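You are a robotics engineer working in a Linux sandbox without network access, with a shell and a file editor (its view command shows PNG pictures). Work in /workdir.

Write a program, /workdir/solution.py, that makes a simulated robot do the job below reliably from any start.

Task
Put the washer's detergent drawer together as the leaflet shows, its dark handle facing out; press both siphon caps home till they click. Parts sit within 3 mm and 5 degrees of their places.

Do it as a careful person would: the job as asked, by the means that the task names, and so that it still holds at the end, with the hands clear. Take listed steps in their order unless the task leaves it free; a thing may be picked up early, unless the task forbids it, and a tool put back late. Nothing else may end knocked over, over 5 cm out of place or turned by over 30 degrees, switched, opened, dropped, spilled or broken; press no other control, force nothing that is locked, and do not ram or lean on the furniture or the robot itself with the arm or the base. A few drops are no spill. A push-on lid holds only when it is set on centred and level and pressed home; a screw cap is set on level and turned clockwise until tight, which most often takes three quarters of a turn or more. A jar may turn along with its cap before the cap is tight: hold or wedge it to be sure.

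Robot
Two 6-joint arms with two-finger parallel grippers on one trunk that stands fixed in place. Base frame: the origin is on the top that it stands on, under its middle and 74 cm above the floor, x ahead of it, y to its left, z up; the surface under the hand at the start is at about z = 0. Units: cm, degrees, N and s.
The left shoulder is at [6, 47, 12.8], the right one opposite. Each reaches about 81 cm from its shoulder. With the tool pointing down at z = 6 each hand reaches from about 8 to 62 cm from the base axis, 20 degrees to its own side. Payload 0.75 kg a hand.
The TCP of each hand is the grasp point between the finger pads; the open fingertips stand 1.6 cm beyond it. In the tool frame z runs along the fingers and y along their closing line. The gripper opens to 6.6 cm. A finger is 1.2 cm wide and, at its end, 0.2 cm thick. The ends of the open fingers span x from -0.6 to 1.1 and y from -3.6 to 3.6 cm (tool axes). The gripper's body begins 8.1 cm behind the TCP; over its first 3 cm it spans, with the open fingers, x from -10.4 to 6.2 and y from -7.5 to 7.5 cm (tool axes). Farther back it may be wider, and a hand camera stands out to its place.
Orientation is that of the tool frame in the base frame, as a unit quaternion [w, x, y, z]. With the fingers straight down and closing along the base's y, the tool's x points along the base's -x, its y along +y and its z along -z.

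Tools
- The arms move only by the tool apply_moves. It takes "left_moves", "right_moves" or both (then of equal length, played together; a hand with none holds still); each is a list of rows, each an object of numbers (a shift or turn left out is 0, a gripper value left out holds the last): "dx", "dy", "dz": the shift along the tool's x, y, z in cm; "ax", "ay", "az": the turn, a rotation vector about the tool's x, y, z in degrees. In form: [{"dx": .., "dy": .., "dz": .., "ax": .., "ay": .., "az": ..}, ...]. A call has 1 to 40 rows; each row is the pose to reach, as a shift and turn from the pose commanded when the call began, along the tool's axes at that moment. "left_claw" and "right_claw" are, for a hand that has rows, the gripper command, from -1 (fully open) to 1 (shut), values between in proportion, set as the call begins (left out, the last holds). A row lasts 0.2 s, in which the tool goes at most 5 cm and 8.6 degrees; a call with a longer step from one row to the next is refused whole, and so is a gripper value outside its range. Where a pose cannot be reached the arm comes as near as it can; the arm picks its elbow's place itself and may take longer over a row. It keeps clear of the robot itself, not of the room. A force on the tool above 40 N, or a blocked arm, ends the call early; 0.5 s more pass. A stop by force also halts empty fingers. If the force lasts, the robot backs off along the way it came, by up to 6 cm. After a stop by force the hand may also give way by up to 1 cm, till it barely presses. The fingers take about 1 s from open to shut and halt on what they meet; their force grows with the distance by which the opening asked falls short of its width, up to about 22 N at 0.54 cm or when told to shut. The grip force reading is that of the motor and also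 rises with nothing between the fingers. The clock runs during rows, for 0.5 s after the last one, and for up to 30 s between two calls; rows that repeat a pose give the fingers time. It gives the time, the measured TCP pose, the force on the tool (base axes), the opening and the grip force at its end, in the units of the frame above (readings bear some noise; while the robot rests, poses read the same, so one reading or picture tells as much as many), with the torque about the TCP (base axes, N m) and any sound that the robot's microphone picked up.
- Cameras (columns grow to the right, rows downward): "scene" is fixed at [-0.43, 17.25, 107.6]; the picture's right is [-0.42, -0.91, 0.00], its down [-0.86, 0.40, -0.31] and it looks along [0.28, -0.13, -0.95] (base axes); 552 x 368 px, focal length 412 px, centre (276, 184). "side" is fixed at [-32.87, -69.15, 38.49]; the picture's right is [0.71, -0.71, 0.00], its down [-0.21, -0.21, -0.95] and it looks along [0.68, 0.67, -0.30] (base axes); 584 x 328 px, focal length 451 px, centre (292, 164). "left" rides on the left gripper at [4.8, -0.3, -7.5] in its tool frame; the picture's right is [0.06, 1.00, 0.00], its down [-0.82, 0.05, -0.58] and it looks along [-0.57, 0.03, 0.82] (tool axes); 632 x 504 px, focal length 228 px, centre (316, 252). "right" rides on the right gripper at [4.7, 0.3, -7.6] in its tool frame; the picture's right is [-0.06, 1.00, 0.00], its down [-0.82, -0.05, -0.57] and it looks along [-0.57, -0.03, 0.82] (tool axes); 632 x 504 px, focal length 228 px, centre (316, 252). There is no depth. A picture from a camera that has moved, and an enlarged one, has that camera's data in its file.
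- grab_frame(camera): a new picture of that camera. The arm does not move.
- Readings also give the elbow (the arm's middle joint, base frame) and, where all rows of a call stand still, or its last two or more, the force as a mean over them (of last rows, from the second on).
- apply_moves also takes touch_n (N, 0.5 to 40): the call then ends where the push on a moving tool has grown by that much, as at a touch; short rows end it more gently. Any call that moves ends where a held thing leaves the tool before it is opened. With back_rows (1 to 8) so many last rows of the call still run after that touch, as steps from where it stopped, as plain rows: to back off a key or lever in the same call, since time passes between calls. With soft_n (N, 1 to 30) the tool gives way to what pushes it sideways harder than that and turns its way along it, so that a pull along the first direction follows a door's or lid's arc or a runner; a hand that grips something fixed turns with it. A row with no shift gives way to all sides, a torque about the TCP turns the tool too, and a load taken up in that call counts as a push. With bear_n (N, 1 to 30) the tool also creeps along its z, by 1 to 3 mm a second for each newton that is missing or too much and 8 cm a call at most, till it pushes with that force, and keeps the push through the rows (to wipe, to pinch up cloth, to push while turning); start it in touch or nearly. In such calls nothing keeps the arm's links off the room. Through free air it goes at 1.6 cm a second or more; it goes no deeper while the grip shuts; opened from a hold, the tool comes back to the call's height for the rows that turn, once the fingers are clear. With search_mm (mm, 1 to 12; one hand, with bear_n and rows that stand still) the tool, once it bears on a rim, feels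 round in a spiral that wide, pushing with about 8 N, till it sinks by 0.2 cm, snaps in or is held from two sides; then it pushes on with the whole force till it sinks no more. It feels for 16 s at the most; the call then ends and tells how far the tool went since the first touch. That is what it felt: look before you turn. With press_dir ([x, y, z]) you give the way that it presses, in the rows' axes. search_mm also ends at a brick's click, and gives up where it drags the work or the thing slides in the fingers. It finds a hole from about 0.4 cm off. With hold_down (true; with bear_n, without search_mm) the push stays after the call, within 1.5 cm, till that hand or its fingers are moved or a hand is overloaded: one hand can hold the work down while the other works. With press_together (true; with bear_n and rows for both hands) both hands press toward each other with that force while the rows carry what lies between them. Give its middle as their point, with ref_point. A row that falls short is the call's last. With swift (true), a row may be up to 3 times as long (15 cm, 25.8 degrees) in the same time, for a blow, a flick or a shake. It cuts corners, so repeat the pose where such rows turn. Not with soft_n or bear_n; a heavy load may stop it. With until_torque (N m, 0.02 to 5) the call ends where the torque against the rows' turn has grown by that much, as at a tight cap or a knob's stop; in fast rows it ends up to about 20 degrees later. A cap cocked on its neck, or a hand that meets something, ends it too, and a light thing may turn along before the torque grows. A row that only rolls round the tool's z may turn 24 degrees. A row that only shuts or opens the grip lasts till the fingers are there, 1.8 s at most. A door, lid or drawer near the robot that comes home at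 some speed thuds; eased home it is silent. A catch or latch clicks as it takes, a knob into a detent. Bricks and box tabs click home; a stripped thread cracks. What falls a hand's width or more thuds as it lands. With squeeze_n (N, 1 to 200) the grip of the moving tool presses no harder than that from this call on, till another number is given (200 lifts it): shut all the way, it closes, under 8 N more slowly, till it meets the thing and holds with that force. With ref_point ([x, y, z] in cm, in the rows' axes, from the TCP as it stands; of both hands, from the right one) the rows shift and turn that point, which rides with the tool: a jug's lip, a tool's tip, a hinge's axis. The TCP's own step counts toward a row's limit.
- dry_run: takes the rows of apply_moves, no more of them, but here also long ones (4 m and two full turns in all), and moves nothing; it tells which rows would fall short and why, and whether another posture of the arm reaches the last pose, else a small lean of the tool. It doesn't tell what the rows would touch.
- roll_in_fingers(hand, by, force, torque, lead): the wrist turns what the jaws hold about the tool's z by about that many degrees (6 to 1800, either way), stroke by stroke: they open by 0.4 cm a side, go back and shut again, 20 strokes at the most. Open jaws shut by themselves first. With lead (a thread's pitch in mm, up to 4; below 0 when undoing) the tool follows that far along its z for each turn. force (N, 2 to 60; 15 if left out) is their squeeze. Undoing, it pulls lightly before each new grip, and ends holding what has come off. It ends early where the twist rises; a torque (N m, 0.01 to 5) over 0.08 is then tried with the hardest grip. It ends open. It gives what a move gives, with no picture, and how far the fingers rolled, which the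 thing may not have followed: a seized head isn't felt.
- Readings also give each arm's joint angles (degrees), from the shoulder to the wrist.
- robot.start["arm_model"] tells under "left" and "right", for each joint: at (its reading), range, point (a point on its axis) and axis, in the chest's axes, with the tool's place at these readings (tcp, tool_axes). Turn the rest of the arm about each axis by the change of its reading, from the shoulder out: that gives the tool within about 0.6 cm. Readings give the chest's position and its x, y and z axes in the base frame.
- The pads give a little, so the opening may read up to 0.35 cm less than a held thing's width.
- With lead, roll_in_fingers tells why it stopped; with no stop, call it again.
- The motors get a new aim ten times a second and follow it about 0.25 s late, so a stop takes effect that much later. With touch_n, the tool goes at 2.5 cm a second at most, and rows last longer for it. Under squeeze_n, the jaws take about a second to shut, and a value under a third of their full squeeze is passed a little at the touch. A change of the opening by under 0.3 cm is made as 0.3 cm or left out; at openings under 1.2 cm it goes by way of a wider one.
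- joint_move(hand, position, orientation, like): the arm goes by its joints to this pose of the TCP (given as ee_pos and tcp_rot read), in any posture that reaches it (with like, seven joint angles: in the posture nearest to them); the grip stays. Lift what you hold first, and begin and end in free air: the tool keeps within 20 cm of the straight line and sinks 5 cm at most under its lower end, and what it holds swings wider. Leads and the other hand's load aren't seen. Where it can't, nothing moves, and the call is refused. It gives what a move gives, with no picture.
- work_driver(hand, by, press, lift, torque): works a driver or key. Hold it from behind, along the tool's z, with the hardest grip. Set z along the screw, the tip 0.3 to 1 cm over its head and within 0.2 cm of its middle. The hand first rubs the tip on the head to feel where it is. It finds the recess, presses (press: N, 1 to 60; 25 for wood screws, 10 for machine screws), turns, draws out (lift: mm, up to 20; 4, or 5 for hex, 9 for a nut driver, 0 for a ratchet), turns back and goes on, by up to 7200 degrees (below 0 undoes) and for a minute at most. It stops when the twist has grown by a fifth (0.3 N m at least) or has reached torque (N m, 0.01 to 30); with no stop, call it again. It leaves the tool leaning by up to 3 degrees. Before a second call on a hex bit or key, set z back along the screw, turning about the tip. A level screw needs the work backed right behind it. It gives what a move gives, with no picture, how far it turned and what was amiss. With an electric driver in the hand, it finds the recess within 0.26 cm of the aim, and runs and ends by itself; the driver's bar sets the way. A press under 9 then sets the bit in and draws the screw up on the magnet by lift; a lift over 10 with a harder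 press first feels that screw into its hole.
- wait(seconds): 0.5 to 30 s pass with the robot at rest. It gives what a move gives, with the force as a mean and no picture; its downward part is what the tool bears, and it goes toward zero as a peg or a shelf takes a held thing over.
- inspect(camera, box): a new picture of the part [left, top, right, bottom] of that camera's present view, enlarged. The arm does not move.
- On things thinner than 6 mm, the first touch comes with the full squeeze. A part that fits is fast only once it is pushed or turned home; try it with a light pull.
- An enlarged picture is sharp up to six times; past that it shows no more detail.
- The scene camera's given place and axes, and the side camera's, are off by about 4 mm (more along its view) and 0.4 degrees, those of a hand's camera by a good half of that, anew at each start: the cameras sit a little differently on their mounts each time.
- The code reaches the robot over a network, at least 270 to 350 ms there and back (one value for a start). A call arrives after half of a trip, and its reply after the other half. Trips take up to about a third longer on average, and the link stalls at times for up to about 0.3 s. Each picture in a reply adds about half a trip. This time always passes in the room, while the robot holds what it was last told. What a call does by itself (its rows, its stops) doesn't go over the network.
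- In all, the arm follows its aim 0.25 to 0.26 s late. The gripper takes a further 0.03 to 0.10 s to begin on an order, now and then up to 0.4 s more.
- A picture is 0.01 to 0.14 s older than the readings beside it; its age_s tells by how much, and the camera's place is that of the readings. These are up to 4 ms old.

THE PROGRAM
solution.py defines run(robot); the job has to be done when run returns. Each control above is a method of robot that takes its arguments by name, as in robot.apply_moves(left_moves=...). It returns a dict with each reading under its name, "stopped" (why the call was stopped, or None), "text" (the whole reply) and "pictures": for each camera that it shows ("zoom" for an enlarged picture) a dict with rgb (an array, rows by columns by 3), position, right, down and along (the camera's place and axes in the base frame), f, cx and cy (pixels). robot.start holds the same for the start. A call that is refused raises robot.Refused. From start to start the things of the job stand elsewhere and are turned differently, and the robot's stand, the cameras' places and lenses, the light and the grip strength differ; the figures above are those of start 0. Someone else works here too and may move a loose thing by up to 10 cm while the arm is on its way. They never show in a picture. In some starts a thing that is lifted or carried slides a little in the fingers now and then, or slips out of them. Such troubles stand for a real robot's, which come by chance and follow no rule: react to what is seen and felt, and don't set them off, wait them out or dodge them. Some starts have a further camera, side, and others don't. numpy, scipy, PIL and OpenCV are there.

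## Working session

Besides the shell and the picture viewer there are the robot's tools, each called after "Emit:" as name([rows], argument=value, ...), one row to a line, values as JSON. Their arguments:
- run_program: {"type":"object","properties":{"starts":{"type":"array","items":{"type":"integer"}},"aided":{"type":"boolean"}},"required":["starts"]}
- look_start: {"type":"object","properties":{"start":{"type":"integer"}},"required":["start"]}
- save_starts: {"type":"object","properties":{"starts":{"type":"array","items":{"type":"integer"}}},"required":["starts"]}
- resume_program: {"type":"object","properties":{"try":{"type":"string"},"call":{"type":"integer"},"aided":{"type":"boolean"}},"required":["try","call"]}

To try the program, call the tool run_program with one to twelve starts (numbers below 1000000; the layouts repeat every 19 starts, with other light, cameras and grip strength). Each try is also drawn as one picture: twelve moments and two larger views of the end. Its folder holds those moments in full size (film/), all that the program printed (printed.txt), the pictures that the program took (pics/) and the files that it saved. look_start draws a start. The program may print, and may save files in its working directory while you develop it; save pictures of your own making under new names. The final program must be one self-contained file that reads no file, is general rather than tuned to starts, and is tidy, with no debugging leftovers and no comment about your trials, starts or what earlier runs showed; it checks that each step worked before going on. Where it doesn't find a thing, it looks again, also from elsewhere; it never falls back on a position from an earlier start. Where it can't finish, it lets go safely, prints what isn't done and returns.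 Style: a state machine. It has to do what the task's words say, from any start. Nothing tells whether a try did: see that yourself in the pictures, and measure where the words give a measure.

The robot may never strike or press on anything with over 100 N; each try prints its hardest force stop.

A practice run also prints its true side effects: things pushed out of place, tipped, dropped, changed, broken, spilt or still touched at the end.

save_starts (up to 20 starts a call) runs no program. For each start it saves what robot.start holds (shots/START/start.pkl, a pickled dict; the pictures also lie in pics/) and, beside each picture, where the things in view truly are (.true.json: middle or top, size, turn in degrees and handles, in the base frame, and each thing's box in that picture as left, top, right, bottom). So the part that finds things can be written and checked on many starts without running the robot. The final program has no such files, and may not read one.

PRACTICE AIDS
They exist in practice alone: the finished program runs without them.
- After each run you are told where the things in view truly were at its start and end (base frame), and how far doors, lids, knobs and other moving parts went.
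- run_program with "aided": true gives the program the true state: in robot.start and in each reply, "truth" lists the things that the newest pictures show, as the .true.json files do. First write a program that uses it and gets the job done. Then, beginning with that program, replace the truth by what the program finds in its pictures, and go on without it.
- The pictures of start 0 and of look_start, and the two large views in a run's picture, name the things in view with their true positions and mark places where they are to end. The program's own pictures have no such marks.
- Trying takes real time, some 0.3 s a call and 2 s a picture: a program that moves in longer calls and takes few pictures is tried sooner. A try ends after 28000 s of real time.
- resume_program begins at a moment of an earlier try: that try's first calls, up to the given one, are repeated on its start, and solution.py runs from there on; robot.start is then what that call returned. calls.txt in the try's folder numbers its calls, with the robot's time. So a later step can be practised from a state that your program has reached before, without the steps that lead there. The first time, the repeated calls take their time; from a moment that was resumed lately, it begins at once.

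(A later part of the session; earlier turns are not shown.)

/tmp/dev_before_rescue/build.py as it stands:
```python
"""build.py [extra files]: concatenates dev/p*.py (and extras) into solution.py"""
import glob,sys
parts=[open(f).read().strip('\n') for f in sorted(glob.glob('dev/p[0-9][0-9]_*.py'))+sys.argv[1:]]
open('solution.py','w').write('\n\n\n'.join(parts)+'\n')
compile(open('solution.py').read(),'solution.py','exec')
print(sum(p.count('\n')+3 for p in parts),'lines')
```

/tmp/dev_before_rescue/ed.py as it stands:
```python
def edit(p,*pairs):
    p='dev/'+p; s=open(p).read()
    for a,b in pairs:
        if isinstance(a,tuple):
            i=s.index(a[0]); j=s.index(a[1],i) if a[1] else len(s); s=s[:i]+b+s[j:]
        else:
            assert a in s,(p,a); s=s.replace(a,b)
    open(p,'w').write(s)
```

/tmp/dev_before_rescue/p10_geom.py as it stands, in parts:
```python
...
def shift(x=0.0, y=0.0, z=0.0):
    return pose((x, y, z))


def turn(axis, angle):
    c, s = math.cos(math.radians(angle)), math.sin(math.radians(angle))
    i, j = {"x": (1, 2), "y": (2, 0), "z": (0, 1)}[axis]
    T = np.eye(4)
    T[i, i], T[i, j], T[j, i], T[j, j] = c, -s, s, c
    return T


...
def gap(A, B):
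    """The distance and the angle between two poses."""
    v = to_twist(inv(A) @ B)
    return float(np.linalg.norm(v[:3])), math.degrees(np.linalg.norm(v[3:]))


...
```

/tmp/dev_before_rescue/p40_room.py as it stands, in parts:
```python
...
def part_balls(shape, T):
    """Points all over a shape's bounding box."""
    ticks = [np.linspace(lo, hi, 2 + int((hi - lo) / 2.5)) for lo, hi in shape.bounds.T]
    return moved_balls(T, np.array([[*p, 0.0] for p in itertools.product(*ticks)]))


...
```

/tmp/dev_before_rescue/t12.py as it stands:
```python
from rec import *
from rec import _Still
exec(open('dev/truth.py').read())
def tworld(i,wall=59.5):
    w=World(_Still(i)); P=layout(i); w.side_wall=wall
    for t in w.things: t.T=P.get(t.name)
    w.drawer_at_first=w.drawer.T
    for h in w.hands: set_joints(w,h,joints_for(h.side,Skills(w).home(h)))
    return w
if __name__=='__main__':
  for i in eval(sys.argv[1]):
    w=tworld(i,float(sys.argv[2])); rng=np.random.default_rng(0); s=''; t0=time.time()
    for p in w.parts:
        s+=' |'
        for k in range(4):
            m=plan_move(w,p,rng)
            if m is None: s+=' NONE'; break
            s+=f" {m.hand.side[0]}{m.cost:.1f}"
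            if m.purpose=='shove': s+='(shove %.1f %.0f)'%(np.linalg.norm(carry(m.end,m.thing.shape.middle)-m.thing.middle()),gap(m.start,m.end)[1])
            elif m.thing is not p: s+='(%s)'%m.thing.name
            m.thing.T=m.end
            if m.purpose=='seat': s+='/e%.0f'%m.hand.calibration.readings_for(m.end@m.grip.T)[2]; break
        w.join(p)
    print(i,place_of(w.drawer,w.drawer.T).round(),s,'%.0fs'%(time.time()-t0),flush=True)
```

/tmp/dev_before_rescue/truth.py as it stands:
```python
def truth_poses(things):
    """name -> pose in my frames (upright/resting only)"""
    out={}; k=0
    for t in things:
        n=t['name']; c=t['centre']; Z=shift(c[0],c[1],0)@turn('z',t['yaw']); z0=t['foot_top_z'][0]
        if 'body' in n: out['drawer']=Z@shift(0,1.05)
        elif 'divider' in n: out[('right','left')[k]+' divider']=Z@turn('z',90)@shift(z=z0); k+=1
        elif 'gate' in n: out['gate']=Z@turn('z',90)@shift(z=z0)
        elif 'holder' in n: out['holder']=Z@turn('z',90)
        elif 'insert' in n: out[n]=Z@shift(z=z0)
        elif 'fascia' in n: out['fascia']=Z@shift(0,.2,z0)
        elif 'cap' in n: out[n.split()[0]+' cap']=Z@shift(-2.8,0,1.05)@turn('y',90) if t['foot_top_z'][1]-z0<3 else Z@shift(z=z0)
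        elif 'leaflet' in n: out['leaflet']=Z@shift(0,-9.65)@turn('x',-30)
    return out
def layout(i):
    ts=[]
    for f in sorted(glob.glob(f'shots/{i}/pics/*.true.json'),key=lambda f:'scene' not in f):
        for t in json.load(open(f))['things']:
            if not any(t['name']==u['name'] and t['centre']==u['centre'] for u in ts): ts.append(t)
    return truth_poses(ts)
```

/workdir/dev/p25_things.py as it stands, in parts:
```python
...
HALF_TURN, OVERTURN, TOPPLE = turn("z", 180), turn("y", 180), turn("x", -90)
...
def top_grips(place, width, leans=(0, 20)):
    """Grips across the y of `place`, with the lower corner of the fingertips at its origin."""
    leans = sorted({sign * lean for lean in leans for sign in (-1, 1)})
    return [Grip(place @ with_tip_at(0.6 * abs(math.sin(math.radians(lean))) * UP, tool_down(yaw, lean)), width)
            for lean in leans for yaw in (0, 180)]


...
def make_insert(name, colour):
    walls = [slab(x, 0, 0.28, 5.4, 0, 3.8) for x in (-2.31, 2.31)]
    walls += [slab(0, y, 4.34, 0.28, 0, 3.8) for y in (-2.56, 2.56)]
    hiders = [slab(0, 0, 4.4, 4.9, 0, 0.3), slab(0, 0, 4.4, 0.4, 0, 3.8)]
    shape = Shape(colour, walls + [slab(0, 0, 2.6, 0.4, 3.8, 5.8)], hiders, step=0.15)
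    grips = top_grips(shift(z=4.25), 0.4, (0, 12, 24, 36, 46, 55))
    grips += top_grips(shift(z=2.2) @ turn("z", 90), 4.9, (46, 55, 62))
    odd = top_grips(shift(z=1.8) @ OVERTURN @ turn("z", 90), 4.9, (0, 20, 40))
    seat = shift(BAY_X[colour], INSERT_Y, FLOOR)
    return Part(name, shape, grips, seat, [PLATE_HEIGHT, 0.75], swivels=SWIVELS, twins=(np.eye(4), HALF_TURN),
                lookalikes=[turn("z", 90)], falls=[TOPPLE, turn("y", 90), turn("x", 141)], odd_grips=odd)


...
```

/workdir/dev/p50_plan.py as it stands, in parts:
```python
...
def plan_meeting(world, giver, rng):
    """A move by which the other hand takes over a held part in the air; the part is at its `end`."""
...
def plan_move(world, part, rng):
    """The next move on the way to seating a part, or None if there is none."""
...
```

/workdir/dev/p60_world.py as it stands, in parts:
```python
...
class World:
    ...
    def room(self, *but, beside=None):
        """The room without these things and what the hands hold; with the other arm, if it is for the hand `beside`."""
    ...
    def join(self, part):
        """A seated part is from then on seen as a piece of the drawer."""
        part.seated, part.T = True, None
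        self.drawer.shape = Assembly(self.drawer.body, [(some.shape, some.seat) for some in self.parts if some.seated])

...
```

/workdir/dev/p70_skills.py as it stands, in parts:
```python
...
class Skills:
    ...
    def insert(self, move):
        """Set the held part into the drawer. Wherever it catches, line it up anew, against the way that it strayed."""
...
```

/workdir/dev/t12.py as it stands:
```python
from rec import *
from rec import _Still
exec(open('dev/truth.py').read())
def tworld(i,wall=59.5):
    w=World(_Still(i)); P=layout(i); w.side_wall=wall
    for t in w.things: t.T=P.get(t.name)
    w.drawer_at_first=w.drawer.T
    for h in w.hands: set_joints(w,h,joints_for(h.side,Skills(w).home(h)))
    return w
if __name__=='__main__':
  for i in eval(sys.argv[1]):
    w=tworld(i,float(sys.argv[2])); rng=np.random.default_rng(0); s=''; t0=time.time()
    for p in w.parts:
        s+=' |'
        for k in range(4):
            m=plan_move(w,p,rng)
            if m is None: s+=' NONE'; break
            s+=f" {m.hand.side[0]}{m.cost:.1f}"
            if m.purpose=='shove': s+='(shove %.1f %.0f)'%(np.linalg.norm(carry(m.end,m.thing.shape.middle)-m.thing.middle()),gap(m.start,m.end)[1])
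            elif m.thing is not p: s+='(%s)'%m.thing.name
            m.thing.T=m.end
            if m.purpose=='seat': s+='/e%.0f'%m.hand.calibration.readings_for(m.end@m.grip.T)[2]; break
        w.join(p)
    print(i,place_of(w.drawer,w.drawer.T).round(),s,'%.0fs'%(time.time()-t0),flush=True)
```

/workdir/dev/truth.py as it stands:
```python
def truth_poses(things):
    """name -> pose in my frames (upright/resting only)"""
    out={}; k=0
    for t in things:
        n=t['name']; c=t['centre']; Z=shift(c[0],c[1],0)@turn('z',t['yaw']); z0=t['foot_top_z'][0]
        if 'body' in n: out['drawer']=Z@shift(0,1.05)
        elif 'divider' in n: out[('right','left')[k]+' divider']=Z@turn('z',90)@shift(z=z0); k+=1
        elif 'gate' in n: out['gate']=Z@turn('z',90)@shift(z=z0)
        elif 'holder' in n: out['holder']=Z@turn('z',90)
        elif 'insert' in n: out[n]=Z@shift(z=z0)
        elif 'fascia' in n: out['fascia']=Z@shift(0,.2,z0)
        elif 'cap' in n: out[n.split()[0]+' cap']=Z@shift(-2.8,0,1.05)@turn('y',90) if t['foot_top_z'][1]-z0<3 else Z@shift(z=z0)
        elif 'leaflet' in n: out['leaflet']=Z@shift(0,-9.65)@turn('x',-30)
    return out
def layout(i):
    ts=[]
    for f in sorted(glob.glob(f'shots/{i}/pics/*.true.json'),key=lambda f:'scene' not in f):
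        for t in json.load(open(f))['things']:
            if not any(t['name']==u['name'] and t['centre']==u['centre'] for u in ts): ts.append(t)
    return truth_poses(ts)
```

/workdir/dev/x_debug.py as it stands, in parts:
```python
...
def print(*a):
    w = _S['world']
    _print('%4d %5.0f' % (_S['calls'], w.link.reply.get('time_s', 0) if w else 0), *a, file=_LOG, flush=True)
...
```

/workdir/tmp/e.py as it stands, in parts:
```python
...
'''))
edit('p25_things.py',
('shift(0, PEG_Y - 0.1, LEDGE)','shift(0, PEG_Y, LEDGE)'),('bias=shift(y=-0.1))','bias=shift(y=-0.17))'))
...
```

```bash
cd /workdir && cat dev/p45_hand.py; sleep 120; cat tmp/t17.txt
```

```text
# ----------------------------------------------------------------------------
# Moving an arm
# ----------------------------------------------------------------------------

class Trouble(Exception):
    """A step has not worked."""


class Link:
    """The robot and its latest readings. `stops` counts the calls after which it held the pose that it read."""

    def __init__(self, robot):
        self.robot, self.reply, self.clicks, self.stops = robot, robot.start, 0, 0

    def _call(self, control, arguments):
        try:
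            reply = getattr(self.robot, control)(**arguments)
        except self.robot.Refused as refusal:
            raise Trouble(f"{control} was refused: {refusal}") from None
        self.clicks += any(sound in str(reply.get("heard")) for sound in ("snap", "click"))
        return reply

    def act(self, control, **arguments):
        self.reply = self._call(control, arguments)
        self.stops += bool(self.reply["stopped"])
        return self.reply

    def picture(self, camera, box=None):
        if box is None:
            return self._call("grab_frame", dict(camera=camera))["pictures"][camera]
        return self._call("inspect", dict(camera=camera, box=box))["pictures"]["zoom"]


class Friction:
    """By how much the command has to lead each joint, learnt from moves in like postures.

    A `way` tells for each joint where it is heading, from -1 through 0 (at rest) to 1.
    """

    SLACK = np.array([0.15, 1.05, 0.35, 0.2, 0.22, 0.2])

    def __init__(self):
        self.samples = [np.zeros((0, 8))] * 6

    @staticmethod
    def _kinship(a, b):
        apart = cdist(a[:, :6] * LEVERS, b[:, :6] * LEVERS, "sqeuclidean")
        return (0.3 + 0.05 * np.outer(a[:, 6], b[:, 6])) * np.exp(-apart / 9000) + 0.02 * np.exp(-apart / 250)

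    def lead(self, q, way):
        lead = way * self.SLACK
        for j, known in enumerate(self.samples):
            weights = np.linalg.solve(self._kinship(known, known) + 0.025 * np.eye(len(known)), known[:, 7])
            lead[j] += self._kinship(np.r_[q, way[j]][None], known)[0] @ weights
        return lead

    def learn(self, q, way, moved, ahead):
        """A joint that has moved trails its command by its lead; one that has stuck needs at least as much."""
        stuck = (np.abs(moved) < 0.15) & (way * (ahead - self.lead(q, way)) > 0.1)
        for j in np.flatnonzero((np.abs(way) == 1) & ((way * moved > 0.15) | stuck)):
            self.samples[j] = np.r_[self.samples[j][-120:], [[*q, way[j], ahead[j] - way[j] * self.SLACK[j]]]]


class Hand:
    """An arm with soft joints, which is steered by its joint readings.

    `drift` is the calibration's remaining error near the present pose, as last seen by the hand's
    camera. `load` is what it holds, `hold` the grip that it took, and `grip` where the tool now is
    in the load's frame. `mishaps` are the postures in which something has gone wrong.
    """

    STIFFNESS = np.array([43.0, 265.0, 227.0, 10.0, 37.0, 10.0])
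    TIPS = np.array([[0, 0, FINGERTIP], [3.0, 0, FINGERTIP], [-3.0, 0, FINGERTIP]])

    def __init__(self, link, side):
        self.link, self.side = link, side
        self.calibration = Calibration(side, inv(self.reading()) @ told_pose(link.reply["pictures"][side]))
        self.friction, self.drift, self.mishaps = Friction(), np.eye(4), []
        self.command, self.stops = self.joints(), -1
        self.load = self.hold = self.grip = None

    def reading(self):
        w, x, y, z = self.link.reply[f"{self.side}_tcp_rot"]
        return pose(self.link.reply[f"{self.side}_ee_pos"], Rotation.from_quat([x, y, z, w]).as_matrix())

    def joints(self):
        q = joints_for(self.side, self.reading())
        return np.delete(self.link.reply[f"{self.side}_joint angles"], 2) if q is None else q

    def opening(self):
        return self.link.reply[f"{self.side}_opening"]

    def bearing(self):
        """The upward force on the tool, friction in the joints included."""
        return self.link.reply[f"{self.side}_ft_force"][2]

    def links(self, q=None):
        return [self.drift @ T for T in self.calibration.links(self.joints() if q is None else q)]

    def tool(self):
        return self.links()[3]

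    def camera(self):
        return self.tool() @ self.calibration.mount()

    def balls(self):
        return arm_balls(self.links(), self.opening())

    def load_balls(self):
        return None if self.load is None else part_balls(self.load.shape, inv(self.grip))

    def track_load(self):
        if self.load is not None:
            self.load.T = self.tool() @ inv(self.grip)

    def regrip(self, grip):
        """Note where the tool is in the load's frame, as far as flat fingers let that differ from the hold."""
        self.grip = self.hold.T @ from_twist(to_twist(inv(self.hold.T) @ grip) * (1, 0, 1, 0, 1, 0))
        self.track_load()

    def is_closed_on(self, grip):
        return max(0.12, grip.width - 0.5) < self.opening() < grip.width + 0.4

    def is_askew(self):
        return gap(self.grip, self.hold.T)[1] > 15

    def reach(self, T):
        """The readings that put the tool at T, or as near as the arm's length allows."""
        inward = unit((shoulder(self.side) - T[:3, 3]) * (1, 1, 0))
        for short in np.arange(0, 4, 0.1):
            q = self.calibration.readings_for(pose(short * inward) @ inv(self.drift) @ T)
            if q is not None and q[2] > JOINT_LOW[2] and headroom(q) > -10:
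                return np.clip(q, JOINT_LOW - 3, COMMAND_HIGH)
        raise Trouble(f"the {self.side} arm cannot reach its aim")

    def set_command(self, q):
        """Tell the arm outright where to be, near where it is. Rows only tell it how to move on from there."""
        T = chain(self.side, q)[3]
        x, y, z, w = Rotation.from_matrix(T[:3, :3]).as_quat().tolist()
        with contextlib.suppress(Trouble):
            self.link.act("joint_move", hand=self.side, position=T[:3, 3].tolist(), orientation=[w, x, y, z],
                          like=np.insert(q, 2, 0.0).tolist())
        self.command, self.stops = q, self.link.stops

    def send(self, aims, pace=1.0, rests=0, **options):
        """Lead the joints through these commands, at a fraction of the top speed."""
        if self.stops < self.link.stops:
            self.set_command(self.joints())
        path, last = [], self.command
        for aim in np.minimum(np.reshape(aims, (-1, 6)), COMMAND_HIGH):
            count = math.ceil(max(1e-6, np.abs(aim - last) @ LEVERS / (6.0 * pace)))
            while True:
                leg = [last + (aim - last) * k / count for k in range(count + 1)]
                steps = [gap(a, b) for a, b in itertools.pairwise(chain(self.side, q)[3] for q in leg)]
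                if (np.max(steps, 0) <= np.array([4.5, 8.0]) * pace).all():
                    break
                count += 1
            path, last = path + leg[1:], aim
        path += [last] * rests
        # A call's rows must turn by less than half a turn in all.
        for first in range(0, len(path), 25):
            self._send_rows(path[first:first + 25], options)

    def _send_rows(self, path, options):
        back = inv(chain(self.side, self.command)[3])
        twists = [to_twist(back @ chain(self.side, q)[3]) for q in path]
        rows = [dict(zip(("dx", "dy", "dz", "ax", "ay", "az"), map(float, np.r_[v[:3], np.degrees(v[3:])])))
                for v in twists]
        reply = self.link.act("apply_moves", **{f"{self.side}_moves": rows}, **options)
        self.command = path[-1]
        self.track_load()
        if reply["stopped"]:
            raise Trouble(f"the {self.side} arm was stopped: {reply['stopped']}")
        if any(key.startswith(f"{self.side} hand") for key in reply):
            self.set_command(self.joints())
            if gap(self.reading(), chain(self.side, path[-1])[3])[0] > 4:
                raise Trouble(f"the {self.side} arm has fallen short")

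    def _follow(self, line, since, pace, rests, learn=False):
        """Lead the joints through these readings, to the last of which they come from `since`."""
        before, way = self.joints(), np.clip((line[-1] - since) / 0.15, -1, 1)
        lead = self.friction.lead(line[-1], way)
        self.send([q + lead for q in line], pace, rests)
        if learn:
            self.friction.learn(self.joints(), way, self.joints() - before, self.command - self.joints())

    def travel(self, route):
        """Go through free air by these joint readings."""
        self.drift = np.eye(4)
        for q in route:
            self._follow([self.joints(), q], self.joints(), 0.85 if self.load is None else 0.6, 2, True)

    def step(self, T, pace=0.5, rests=0, learn=False):
        """One straight move to T, good to a few mm."""
        start = self.tool()
        twist = to_twist(inv(start) @ T)
        count = math.ceil(max(1e-6, np.linalg.norm(twist[:3]) / 1.5, np.linalg.norm(twist[3:]) / 0.1))
        line = [self.reach(start @ from_twist(twist * k / count)) for k in range(1, count + 1)]
        self._follow(line, self.joints(), pace, rests, learn)

    def approach(self, T, way=-UP):
        """Ease up to T along `way`. With every joint coming from a known side, that is good to about a mm."""
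        before, q = self.reach(pose(-0.6 * way) @ T), self.reach(T)
        run = np.copysign(np.maximum(np.abs(q - before), 0.1 + 0.12 / LEVERS), q - before)
        self._follow([q - run], self.joints(), 0.4, 1, True)
        self._follow([q - t * run for t in (0.8, 0.55, 0.35, 0.18, 0.07, 0)], q - run, 0.4, 1, True)

    def miss(self, T, points=TIPS):
        """How far points of the tool's frame are from where T would put them: sideways, and upward."""
        off = carry(self.tool(), points) - carry(T, points)
        return np.linalg.norm(off[:, :2], axis=1).max(), off[:, 2].mean()

    def settle(self, T, within, points=TIPS, way=-UP, tries=7):
        """Approach T till the points are `within` cm of their places sideways, and nearly so in height."""
        for count in range(tries):
            self.approach(T, way)
            aside, above = self.miss(T, points)
            if aside <= within * (1 + 0.15 * count) and abs(above) <= 0.25:
                return
        if aside > 0.5 or abs(above) > 0.5:
            raise Trouble(f"the {self.side} hand does not get to its aim")

    def push(self, force):
        """Press with the fingertips, by bending the soft joints as that force (N) would."""
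        def tip(joints):
            return carry(self.links(joints)[3], self.TIPS[0]) / 100

        q = self.joints()
        torque = np.array([(tip(q + nudge) - tip(q)) @ force / math.radians(0.01) for nudge in 0.01 * np.eye(6)])
        bend = np.degrees(torque / self.STIFFNESS)
        self.send([q + self.friction.lead(q, np.clip(bend / 0.3, -1, 1)) + bend], pace=0.15, rests=1)

    def open(self, width):
        self.load = self.hold = self.grip = None
        self.send([], rests=1, **{f"{self.side}_claw": max(-1.0, 1 - 2 * width / FULL_OPENING)})

    def shut(self):
        self.send([], rests=2, **{f"{self.side}_claw": 1.0})
0 dr.99 dr.99 fa.76 so.86 bl.96 ga.81 bl.92 gr.94 ri.93 le.86 []  12 3s
1 dr.97 fa.83 so.94 bl.72 ga.95 bl.83 gr.96 ri.95 le.94 []  12 4s
2 dr.96 dr.96 fa.90 so.76 bl.87 ga.92 bl.93 gr.88 ri.89 le.83 []  12 2s
3 dr.94 fa.92 so.95 bl.94 ga.88 bl.93 gr.96 ri.90 le.92 []  12 3s
4 dr.98 fa.78 so.88 bl.96 ga.85 bl.93 gr.93 ri.89 le.88 []  12 2s
5 dr.99 dr.99 fa.70 fa.82 so.94 bl.89 ga.88 bl.78 gr.87 ri.94 le.89 []  12 2s
6 dr.98 fa.89 so.94 bl.93 ga.87 bl.87 gr.81 ri.87 le.87 []  blue cap 0.7 -89 12 2s
7 dr.88 fa.94 so.77 bl.90 ga.93 bl.70 bl.70 bl.70 gr.95 ri.95 le.92 []  12 3s
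8 dr.87 dr.87 fa.82 so.94 bl.91 ga.89 bl.95 gr.96 ri.85 le.88 []  12 3s
9 dr.99 fa.98 so.93 bl.91 ga.96 bl.95 gr.96 ri.95 le.96 []  12 3s
10 dr.84 fa.81 so.86 bl.98 ga.86 bl.88 gr.79 ri.89 le.94 []  12 3s
11 dr.97 fa.93 so.91 bl.91 ga.96 bl.92 gr.96 ri.95 le.96 []  12 3s
12 dr.90 fa.95 so.77 bl.96 bl.96 ga.88 bl.96 gr.95 ri.89 le.94 []  12 2s
13 dr.89 dr.89 fa.75 so.96 bl.83 ga.84 bl.96 gr.90 ri.94 le.92 []  12 2s
14 dr.98 fa.84 so.96 bl.91 ga.04 ga.04 ga.04 ga.84 bl.95 gr.95 ri.86 le.88 []  14 2s
15 dr.89 dr.89 fa.87 so.91 so.90 bl.88 ga.88 bl.96 gr.68 gr.68 gr.68 ri.93 le.95 []  12 4s
16 dr.99 dr.98 fa.95 so.97 bl.98 ga.94 bl.95 gr.96 ri.95 le.95 []  12 2s
17 dr.99 dr.99 fa.90 so.95 bl.87 bl.88 ga.90 bl.86 gr.95 ri.88 le.90 []  12 2s
18 dr.96 fa.89 so.91 bl.95 ga.91 bl.61 bl.64 bl.64 gr.92 ri.96 le.94 []  12 3s
```

```bash
cd /workdir && sed -i 's/    for t in w.things: t.T=P.get(t.name)$/    for t in w.things: t.T=P.get(t.name); t.examined=True/' dev/t12.py && (timeout 550 python dev/t12.py "range(0,10)" 59.5 > tmp/t12a.txt 2>&1 & timeout 550 python dev/t12.py "range(10,19)" 59.5 > tmp/t12b.txt 2>&1; wait; cat tmp/t12a.txt tmp/t12b.txt | sed 's#/e[0-9]*##g'); cat dev/rec.py
```

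```text
0 [ 23.  -3. -67.]  | r2.5 | r4.9 | l0.4 | l0.2 | l0.7 | r0.4 | r0.0 | r1.7 2s
1 [ 25.  -0. -81.]  | r2.6 | r4.2 r2.5 | l0.3 | l0.0 | l0.0 | r0.7 | r7.5 r0.2 | r5.5 r3.6 3s
2 [ 21.  -1. -70.]  | r5.4 r2.5 | r4.4 r2.5 | l4.6 | l0.2 | l0.7 | r7.9 l2.1 | l3.8(shove 4.0 24) r0.2 | r3.6 10s
3 [31.  1. 87.]  | r4.1 r2.5 | r4.3 r2.5 | l0.0 | l0.1 | l0.2 | r0.2 | r0.7 | r4.8 r0.8 4s
4 [  23.   -4. -172.]  | r4.2 r2.5 | r4.2 r2.5 | l1.7 | l0.2 | l0.5 | r0.2 | r0.7 | r2.1 3s
5 [ 37.   3. -96.]  | r4.1 r2.6 | r4.2 r2.6 | l0.2 | l0.0 | l0.0 | r0.2 | r0.0 | r0.2 3s
6 [ 31.   3. -88.]  | r6.2 r2.5 | r6.5 r2.5 | l0.0 | l0.0 | l0.0 | r0.2 | r0.0 | r1.4 3s
7 [  29.   -3. -103.]  | r4.0 | r2.5 | l0.8 | l0.0 | l0.0 | r7.5 r0.3 | r0.0 | r4.1 l1.4 6s
8 [  22.    7. -116.]  | r4.6 l2.5 | r4.2 r2.5 | l0.2 | l0.0 | l0.0 | r5.3 l0.2 | r3.7 l0.9 | l3.6 5s
9 [ 23.  -2. -77.]  | r4.1 | r2.5 | l0.3 | l0.2 | l0.2 | r0.7 | r0.2 | r5.2 r3.5 3s
10 [ 24.  -1. -98.]  | l4.7 l2.5 | r4.1 r2.5 | l0.6 | l0.1 | l0.0 | r1.4 | r1.1 | r9.7 l5.3 4s
11 [ 32.   4. -94.]  | l4.0 | r4.2 r2.6 | l0.0 | l0.0 | l0.0 | r0.2 | r0.0 | r1.5 3s
12 [ 34.   3. -95.]  | r4.2 r2.6 | r2.8 | l0.1 | l0.0 | l0.0 | r0.2 | r0.0 | r0.8 3s
13 [ 35.  -2. -89.]  | l4.2 l2.5 | r4.1 r2.5 | l1.3(shove 3.6 6) l1.2 | l0.2 | l0.0 | r0.0 | r0.0 | r0.0 9s
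14 [ 30.  11. -89.]  | r3.0 | r4.2 r2.5 | l0.0 | l0.0 | l0.0 | r0.7 | r2.7 | r3.2 2s
15 [ 27.   7. -99.]  | r4.4 r2.5 | r4.9 r2.5 | l0.2 | l0.0 | l0.0 | r1.6 | r1.0 | l1.2(shove 2.8 10) r9.7 l2.2 5s
16 [ 37.  -1. -86.]  | r4.2 r2.6 | r2.6 | l0.8(shove 3.8 2) l0.9 | l0.1 | l0.0 | r0.0 | r0.0 | r0.0 7s
17 [32. -1. 91.]  | r2.5 | r3.9 | l0.0 | l0.3 | l0.2 | r0.2 | r0.7 | r0.5 1s
18 [26. -0. 90.]  | r1.9(fascia) r7.3 l2.5 | r7.9 l2.5 | l0.2 | r0.7(shove 3.9 0) l2.0 | l0.6 | r0.0 | r0.2 | r0.2 18s
from lib import *
_K={}
def record(run):
    if run not in _K: _K[run]=pickle.load(open(f'runs/{run}/views.pkl','rb'))
    return _K[run]
def rview(run,n,fitted=True):
    k=record(run)[n]; T=k['fitted'] if fitted and 'fitted' in k else k['camera']
    rgb=cv2.imdecode(k['png'],1)
    v=View(dict(rgb=rgb,f=k['f'],cx=k['centre'][0]+.5,cy=k['centre'][1]+.5,position=T[:3,3],right=T[:3,0],down=T[:3,1],along=T[:3,2]))
    v.blind=np.unpackbits(k['blind'])[:v.blind.size].reshape(v.blind.shape).astype(np.float32); v.k=k
    return v
def rthings(run,n,key='poses'):
    k=record(run)[n]; th={t.name:t for t in [make_drawer(),make_leaflet(),make_holder()]+make_parts()}
    for nm,T in k.get(key,k['before']).items(): th[nm].T=T
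    return th
class _Still:
    Refused=RuntimeError
    def __init__(s,L): s.start=pickle.load(open(f'shots/{L}/start.pkl','rb'))
def set_joints(w,h,q):
    T=chain(h.side,q)[3]; w.link.reply=dict(w.link.reply); x,y,z,ww=Rotation.from_matrix(T[:3,:3]).as_quat()
    w.link.reply[h.side+'_ee_pos'],w.link.reply[h.side+'_tcp_rot']=T[:3,3],[ww,x,y,z]
def rworld(run,n,key='poses'):
    k=record(run)[n]; w=World(_Still(int(run.split('start')[1])%19))
    for t in w.things: t.T=k.get(key,k['before'])[t.name]
    for p in w.parts:
        if p.name in k['seated']: w.join(p)
    for i,h in enumerate(w.hands):
        set_joints(w,h,k['q'][i])
        ks=[v for v in record(run).values()][-60:]
        E=np.array([joints_for(h.side,v['tools'][i])-v['q'][i] for v in ks if joints_for(h.side,v['tools'][i]) is not None]); h.calibration.offsets[:6]=np.median(E,0)
    return w
```

```bash
cd /workdir && cat > dev/t47.py <<'E'
from t12 import *
rng=np.random.default_rng(1)
for i in eval(sys.argv[1]):
    w=tworld(i,65.0)
    for p in w.parts:
        if p.name in ('green cap','left divider','bleach insert'): w.join(p); continue
        for k,f in enumerate(p.falls):
            s=''; t0=time.time()
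            for rep in range(3):
                while True:
                    T=shift(rng.uniform(15,50),rng.uniform(-30,30))@turn('z',rng.uniform(0,360))@f
                    if w.room(p).gap(part_balls(p.shape,T),table=False)>0.3: break
                p.T,p.astray,p.lifted=T,True,True
                m=plan_move(w,p,rng)
                s+=' | '+('NONE' if m is None else '%s %s %s %.1f'%(m.purpose,m.thing.name[:3],m.hand.side[0],m.cost))
                if m and m.purpose=='hand over':
                    h=m.hand; h.load,h.hold,h.grip=p,m.grip,m.grip.T
                    mm=plan_meeting(w,h,rng)
                    s+=' w%.1f > '%m.grip.width+('NONE' if mm is None else '%.1f'%mm.cost)
                    h.load=h.hold=h.grip=None
            print(i,p.name,k,s,'%.0fs'%(time.time()-t0),flush=True)
        w.join(p)
E
(timeout 550 python dev/t47.py "[3]" > tmp/a.txt 2>&1 & timeout 550 python dev/t47.py "[7]" > tmp/b.txt 2>&1; wait; cat tmp/a.txt tmp/b.txt)
```

```text
3 blue cap 0  | seat blu l 2.0 | seat blu l 2.0 | seat blu r 2.0 1s
3 right divider 0  | hand over rig l 1.4 w4.0 > -1.0 | hand over rig r 1.1 w4.0 > -1.2 | hand over rig l 1.4 w4.0 > -0.9 3s
3 gate 0  | hand over gat l 3.2 w4.8 > -1.4 | hand over gat l 0.0 w4.8 > -1.4 | hand over gat r 0.1 w4.8 > -1.3 3s
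3 softener insert 0  | park sof l 4.3 | park sof r 4.4 | park sof r 5.4 4s
3 softener insert 1  | NONE | park sof r 4.6 | park sof l 4.7 3s
3 softener insert 2  | hand over sof r 0.1 w4.9 > -0.6 | hand over sof r 0.1 w4.9 > -0.6 | hand over sof r 0.1 w4.9 > -0.6 2s
3 fascia 0  | hand over fas r 2.2 w6.0 > -1.1 | hand over fas r 1.5 w6.0 > -0.9 | hand over fas l 1.5 w6.0 > -0.9 2s
3 fascia 1  | hand over fas l 2.2 w6.0 > -0.8 | hand over fas l 1.7 w6.0 > -1.0 | hand over fas r 1.6 w6.0 > -1.1 2s
7 blue cap 0  | seat blu l 2.0 | seat blu r 2.0 | seat blu r 2.0 1s
7 right divider 0  | hand over rig l 1.1 w4.0 > -1.1 | hand over rig l 2.0 w4.0 > -1.2 | hand over rig r 2.0 w4.0 > -0.3 3s
7 gate 0  | hand over gat r 0.0 w4.8 > -1.4 | hand over gat r 0.0 w4.8 > -1.4 | hand over gat l 1.6 w4.8 > -0.6 3s
7 softener insert 0  | park fas r 4.9 | park sof r 4.8 | park sof r 4.4 8s
7 softener insert 1  | NONE | NONE | NONE 0s
7 softener insert 2  | hand over sof l 0.0 w4.9 > -0.7 | hand over sof r 0.1 w4.9 > -0.6 | hand over sof l 0.0 w4.9 > -0.6 2s
7 fascia 0  | hand over fas r 2.0 w6.0 > -0.4 | hand over fas r 2.0 w6.0 > -0.4 | hand over fas r 2.0 w6.0 > -0.4 2s
7 fascia 1  | hand over fas r 2.9 w6.0 > 0.4 | hand over fas r 2.2 w6.0 > -0.4 | hand over fas r 2.2 w6.0 > -0.5 3s
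```

```bash
cd /workdir && python - <<'E'
import sys; sys.path.insert(0,'dev')
from ed import edit
edit('p25_things.py',("""    odd = top_grips(shift(z=1.8) @ OVERTURN @ turn("z", 90), 4.9, (0, 20, 40))
""","""    odd = top_grips(shift(z=1.8) @ OVERTURN @ turn("z", 90), 4.9, (0, 20, 40))
    odd += [grip for side in (-1, 1) for grip in top_grips(shift(0.2 * side, 0, 1.6) @ turn("y", 90 * side), 5.4)]
"""))
E
python dev/build.py dev/x_debug.py; timeout 550 python dev/t47.py "[7]" | grep insert
```

```text
2413 lines
7 softener insert 0  | park fas r 4.9 | park sof r 4.8 | park sof r 4.4 8s
7 softener insert 1  | hand over sof r 0.5 w5.4 > -1.1 | park sof l 4.6 | park ble r 1.6 3s
7 softener insert 2  | hand over sof r 0.1 w4.9 > -0.6 | hand over sof r 0.1 w4.9 > -0.6 | hand over sof r 0.1 w4.9 > -0.6 2s
```

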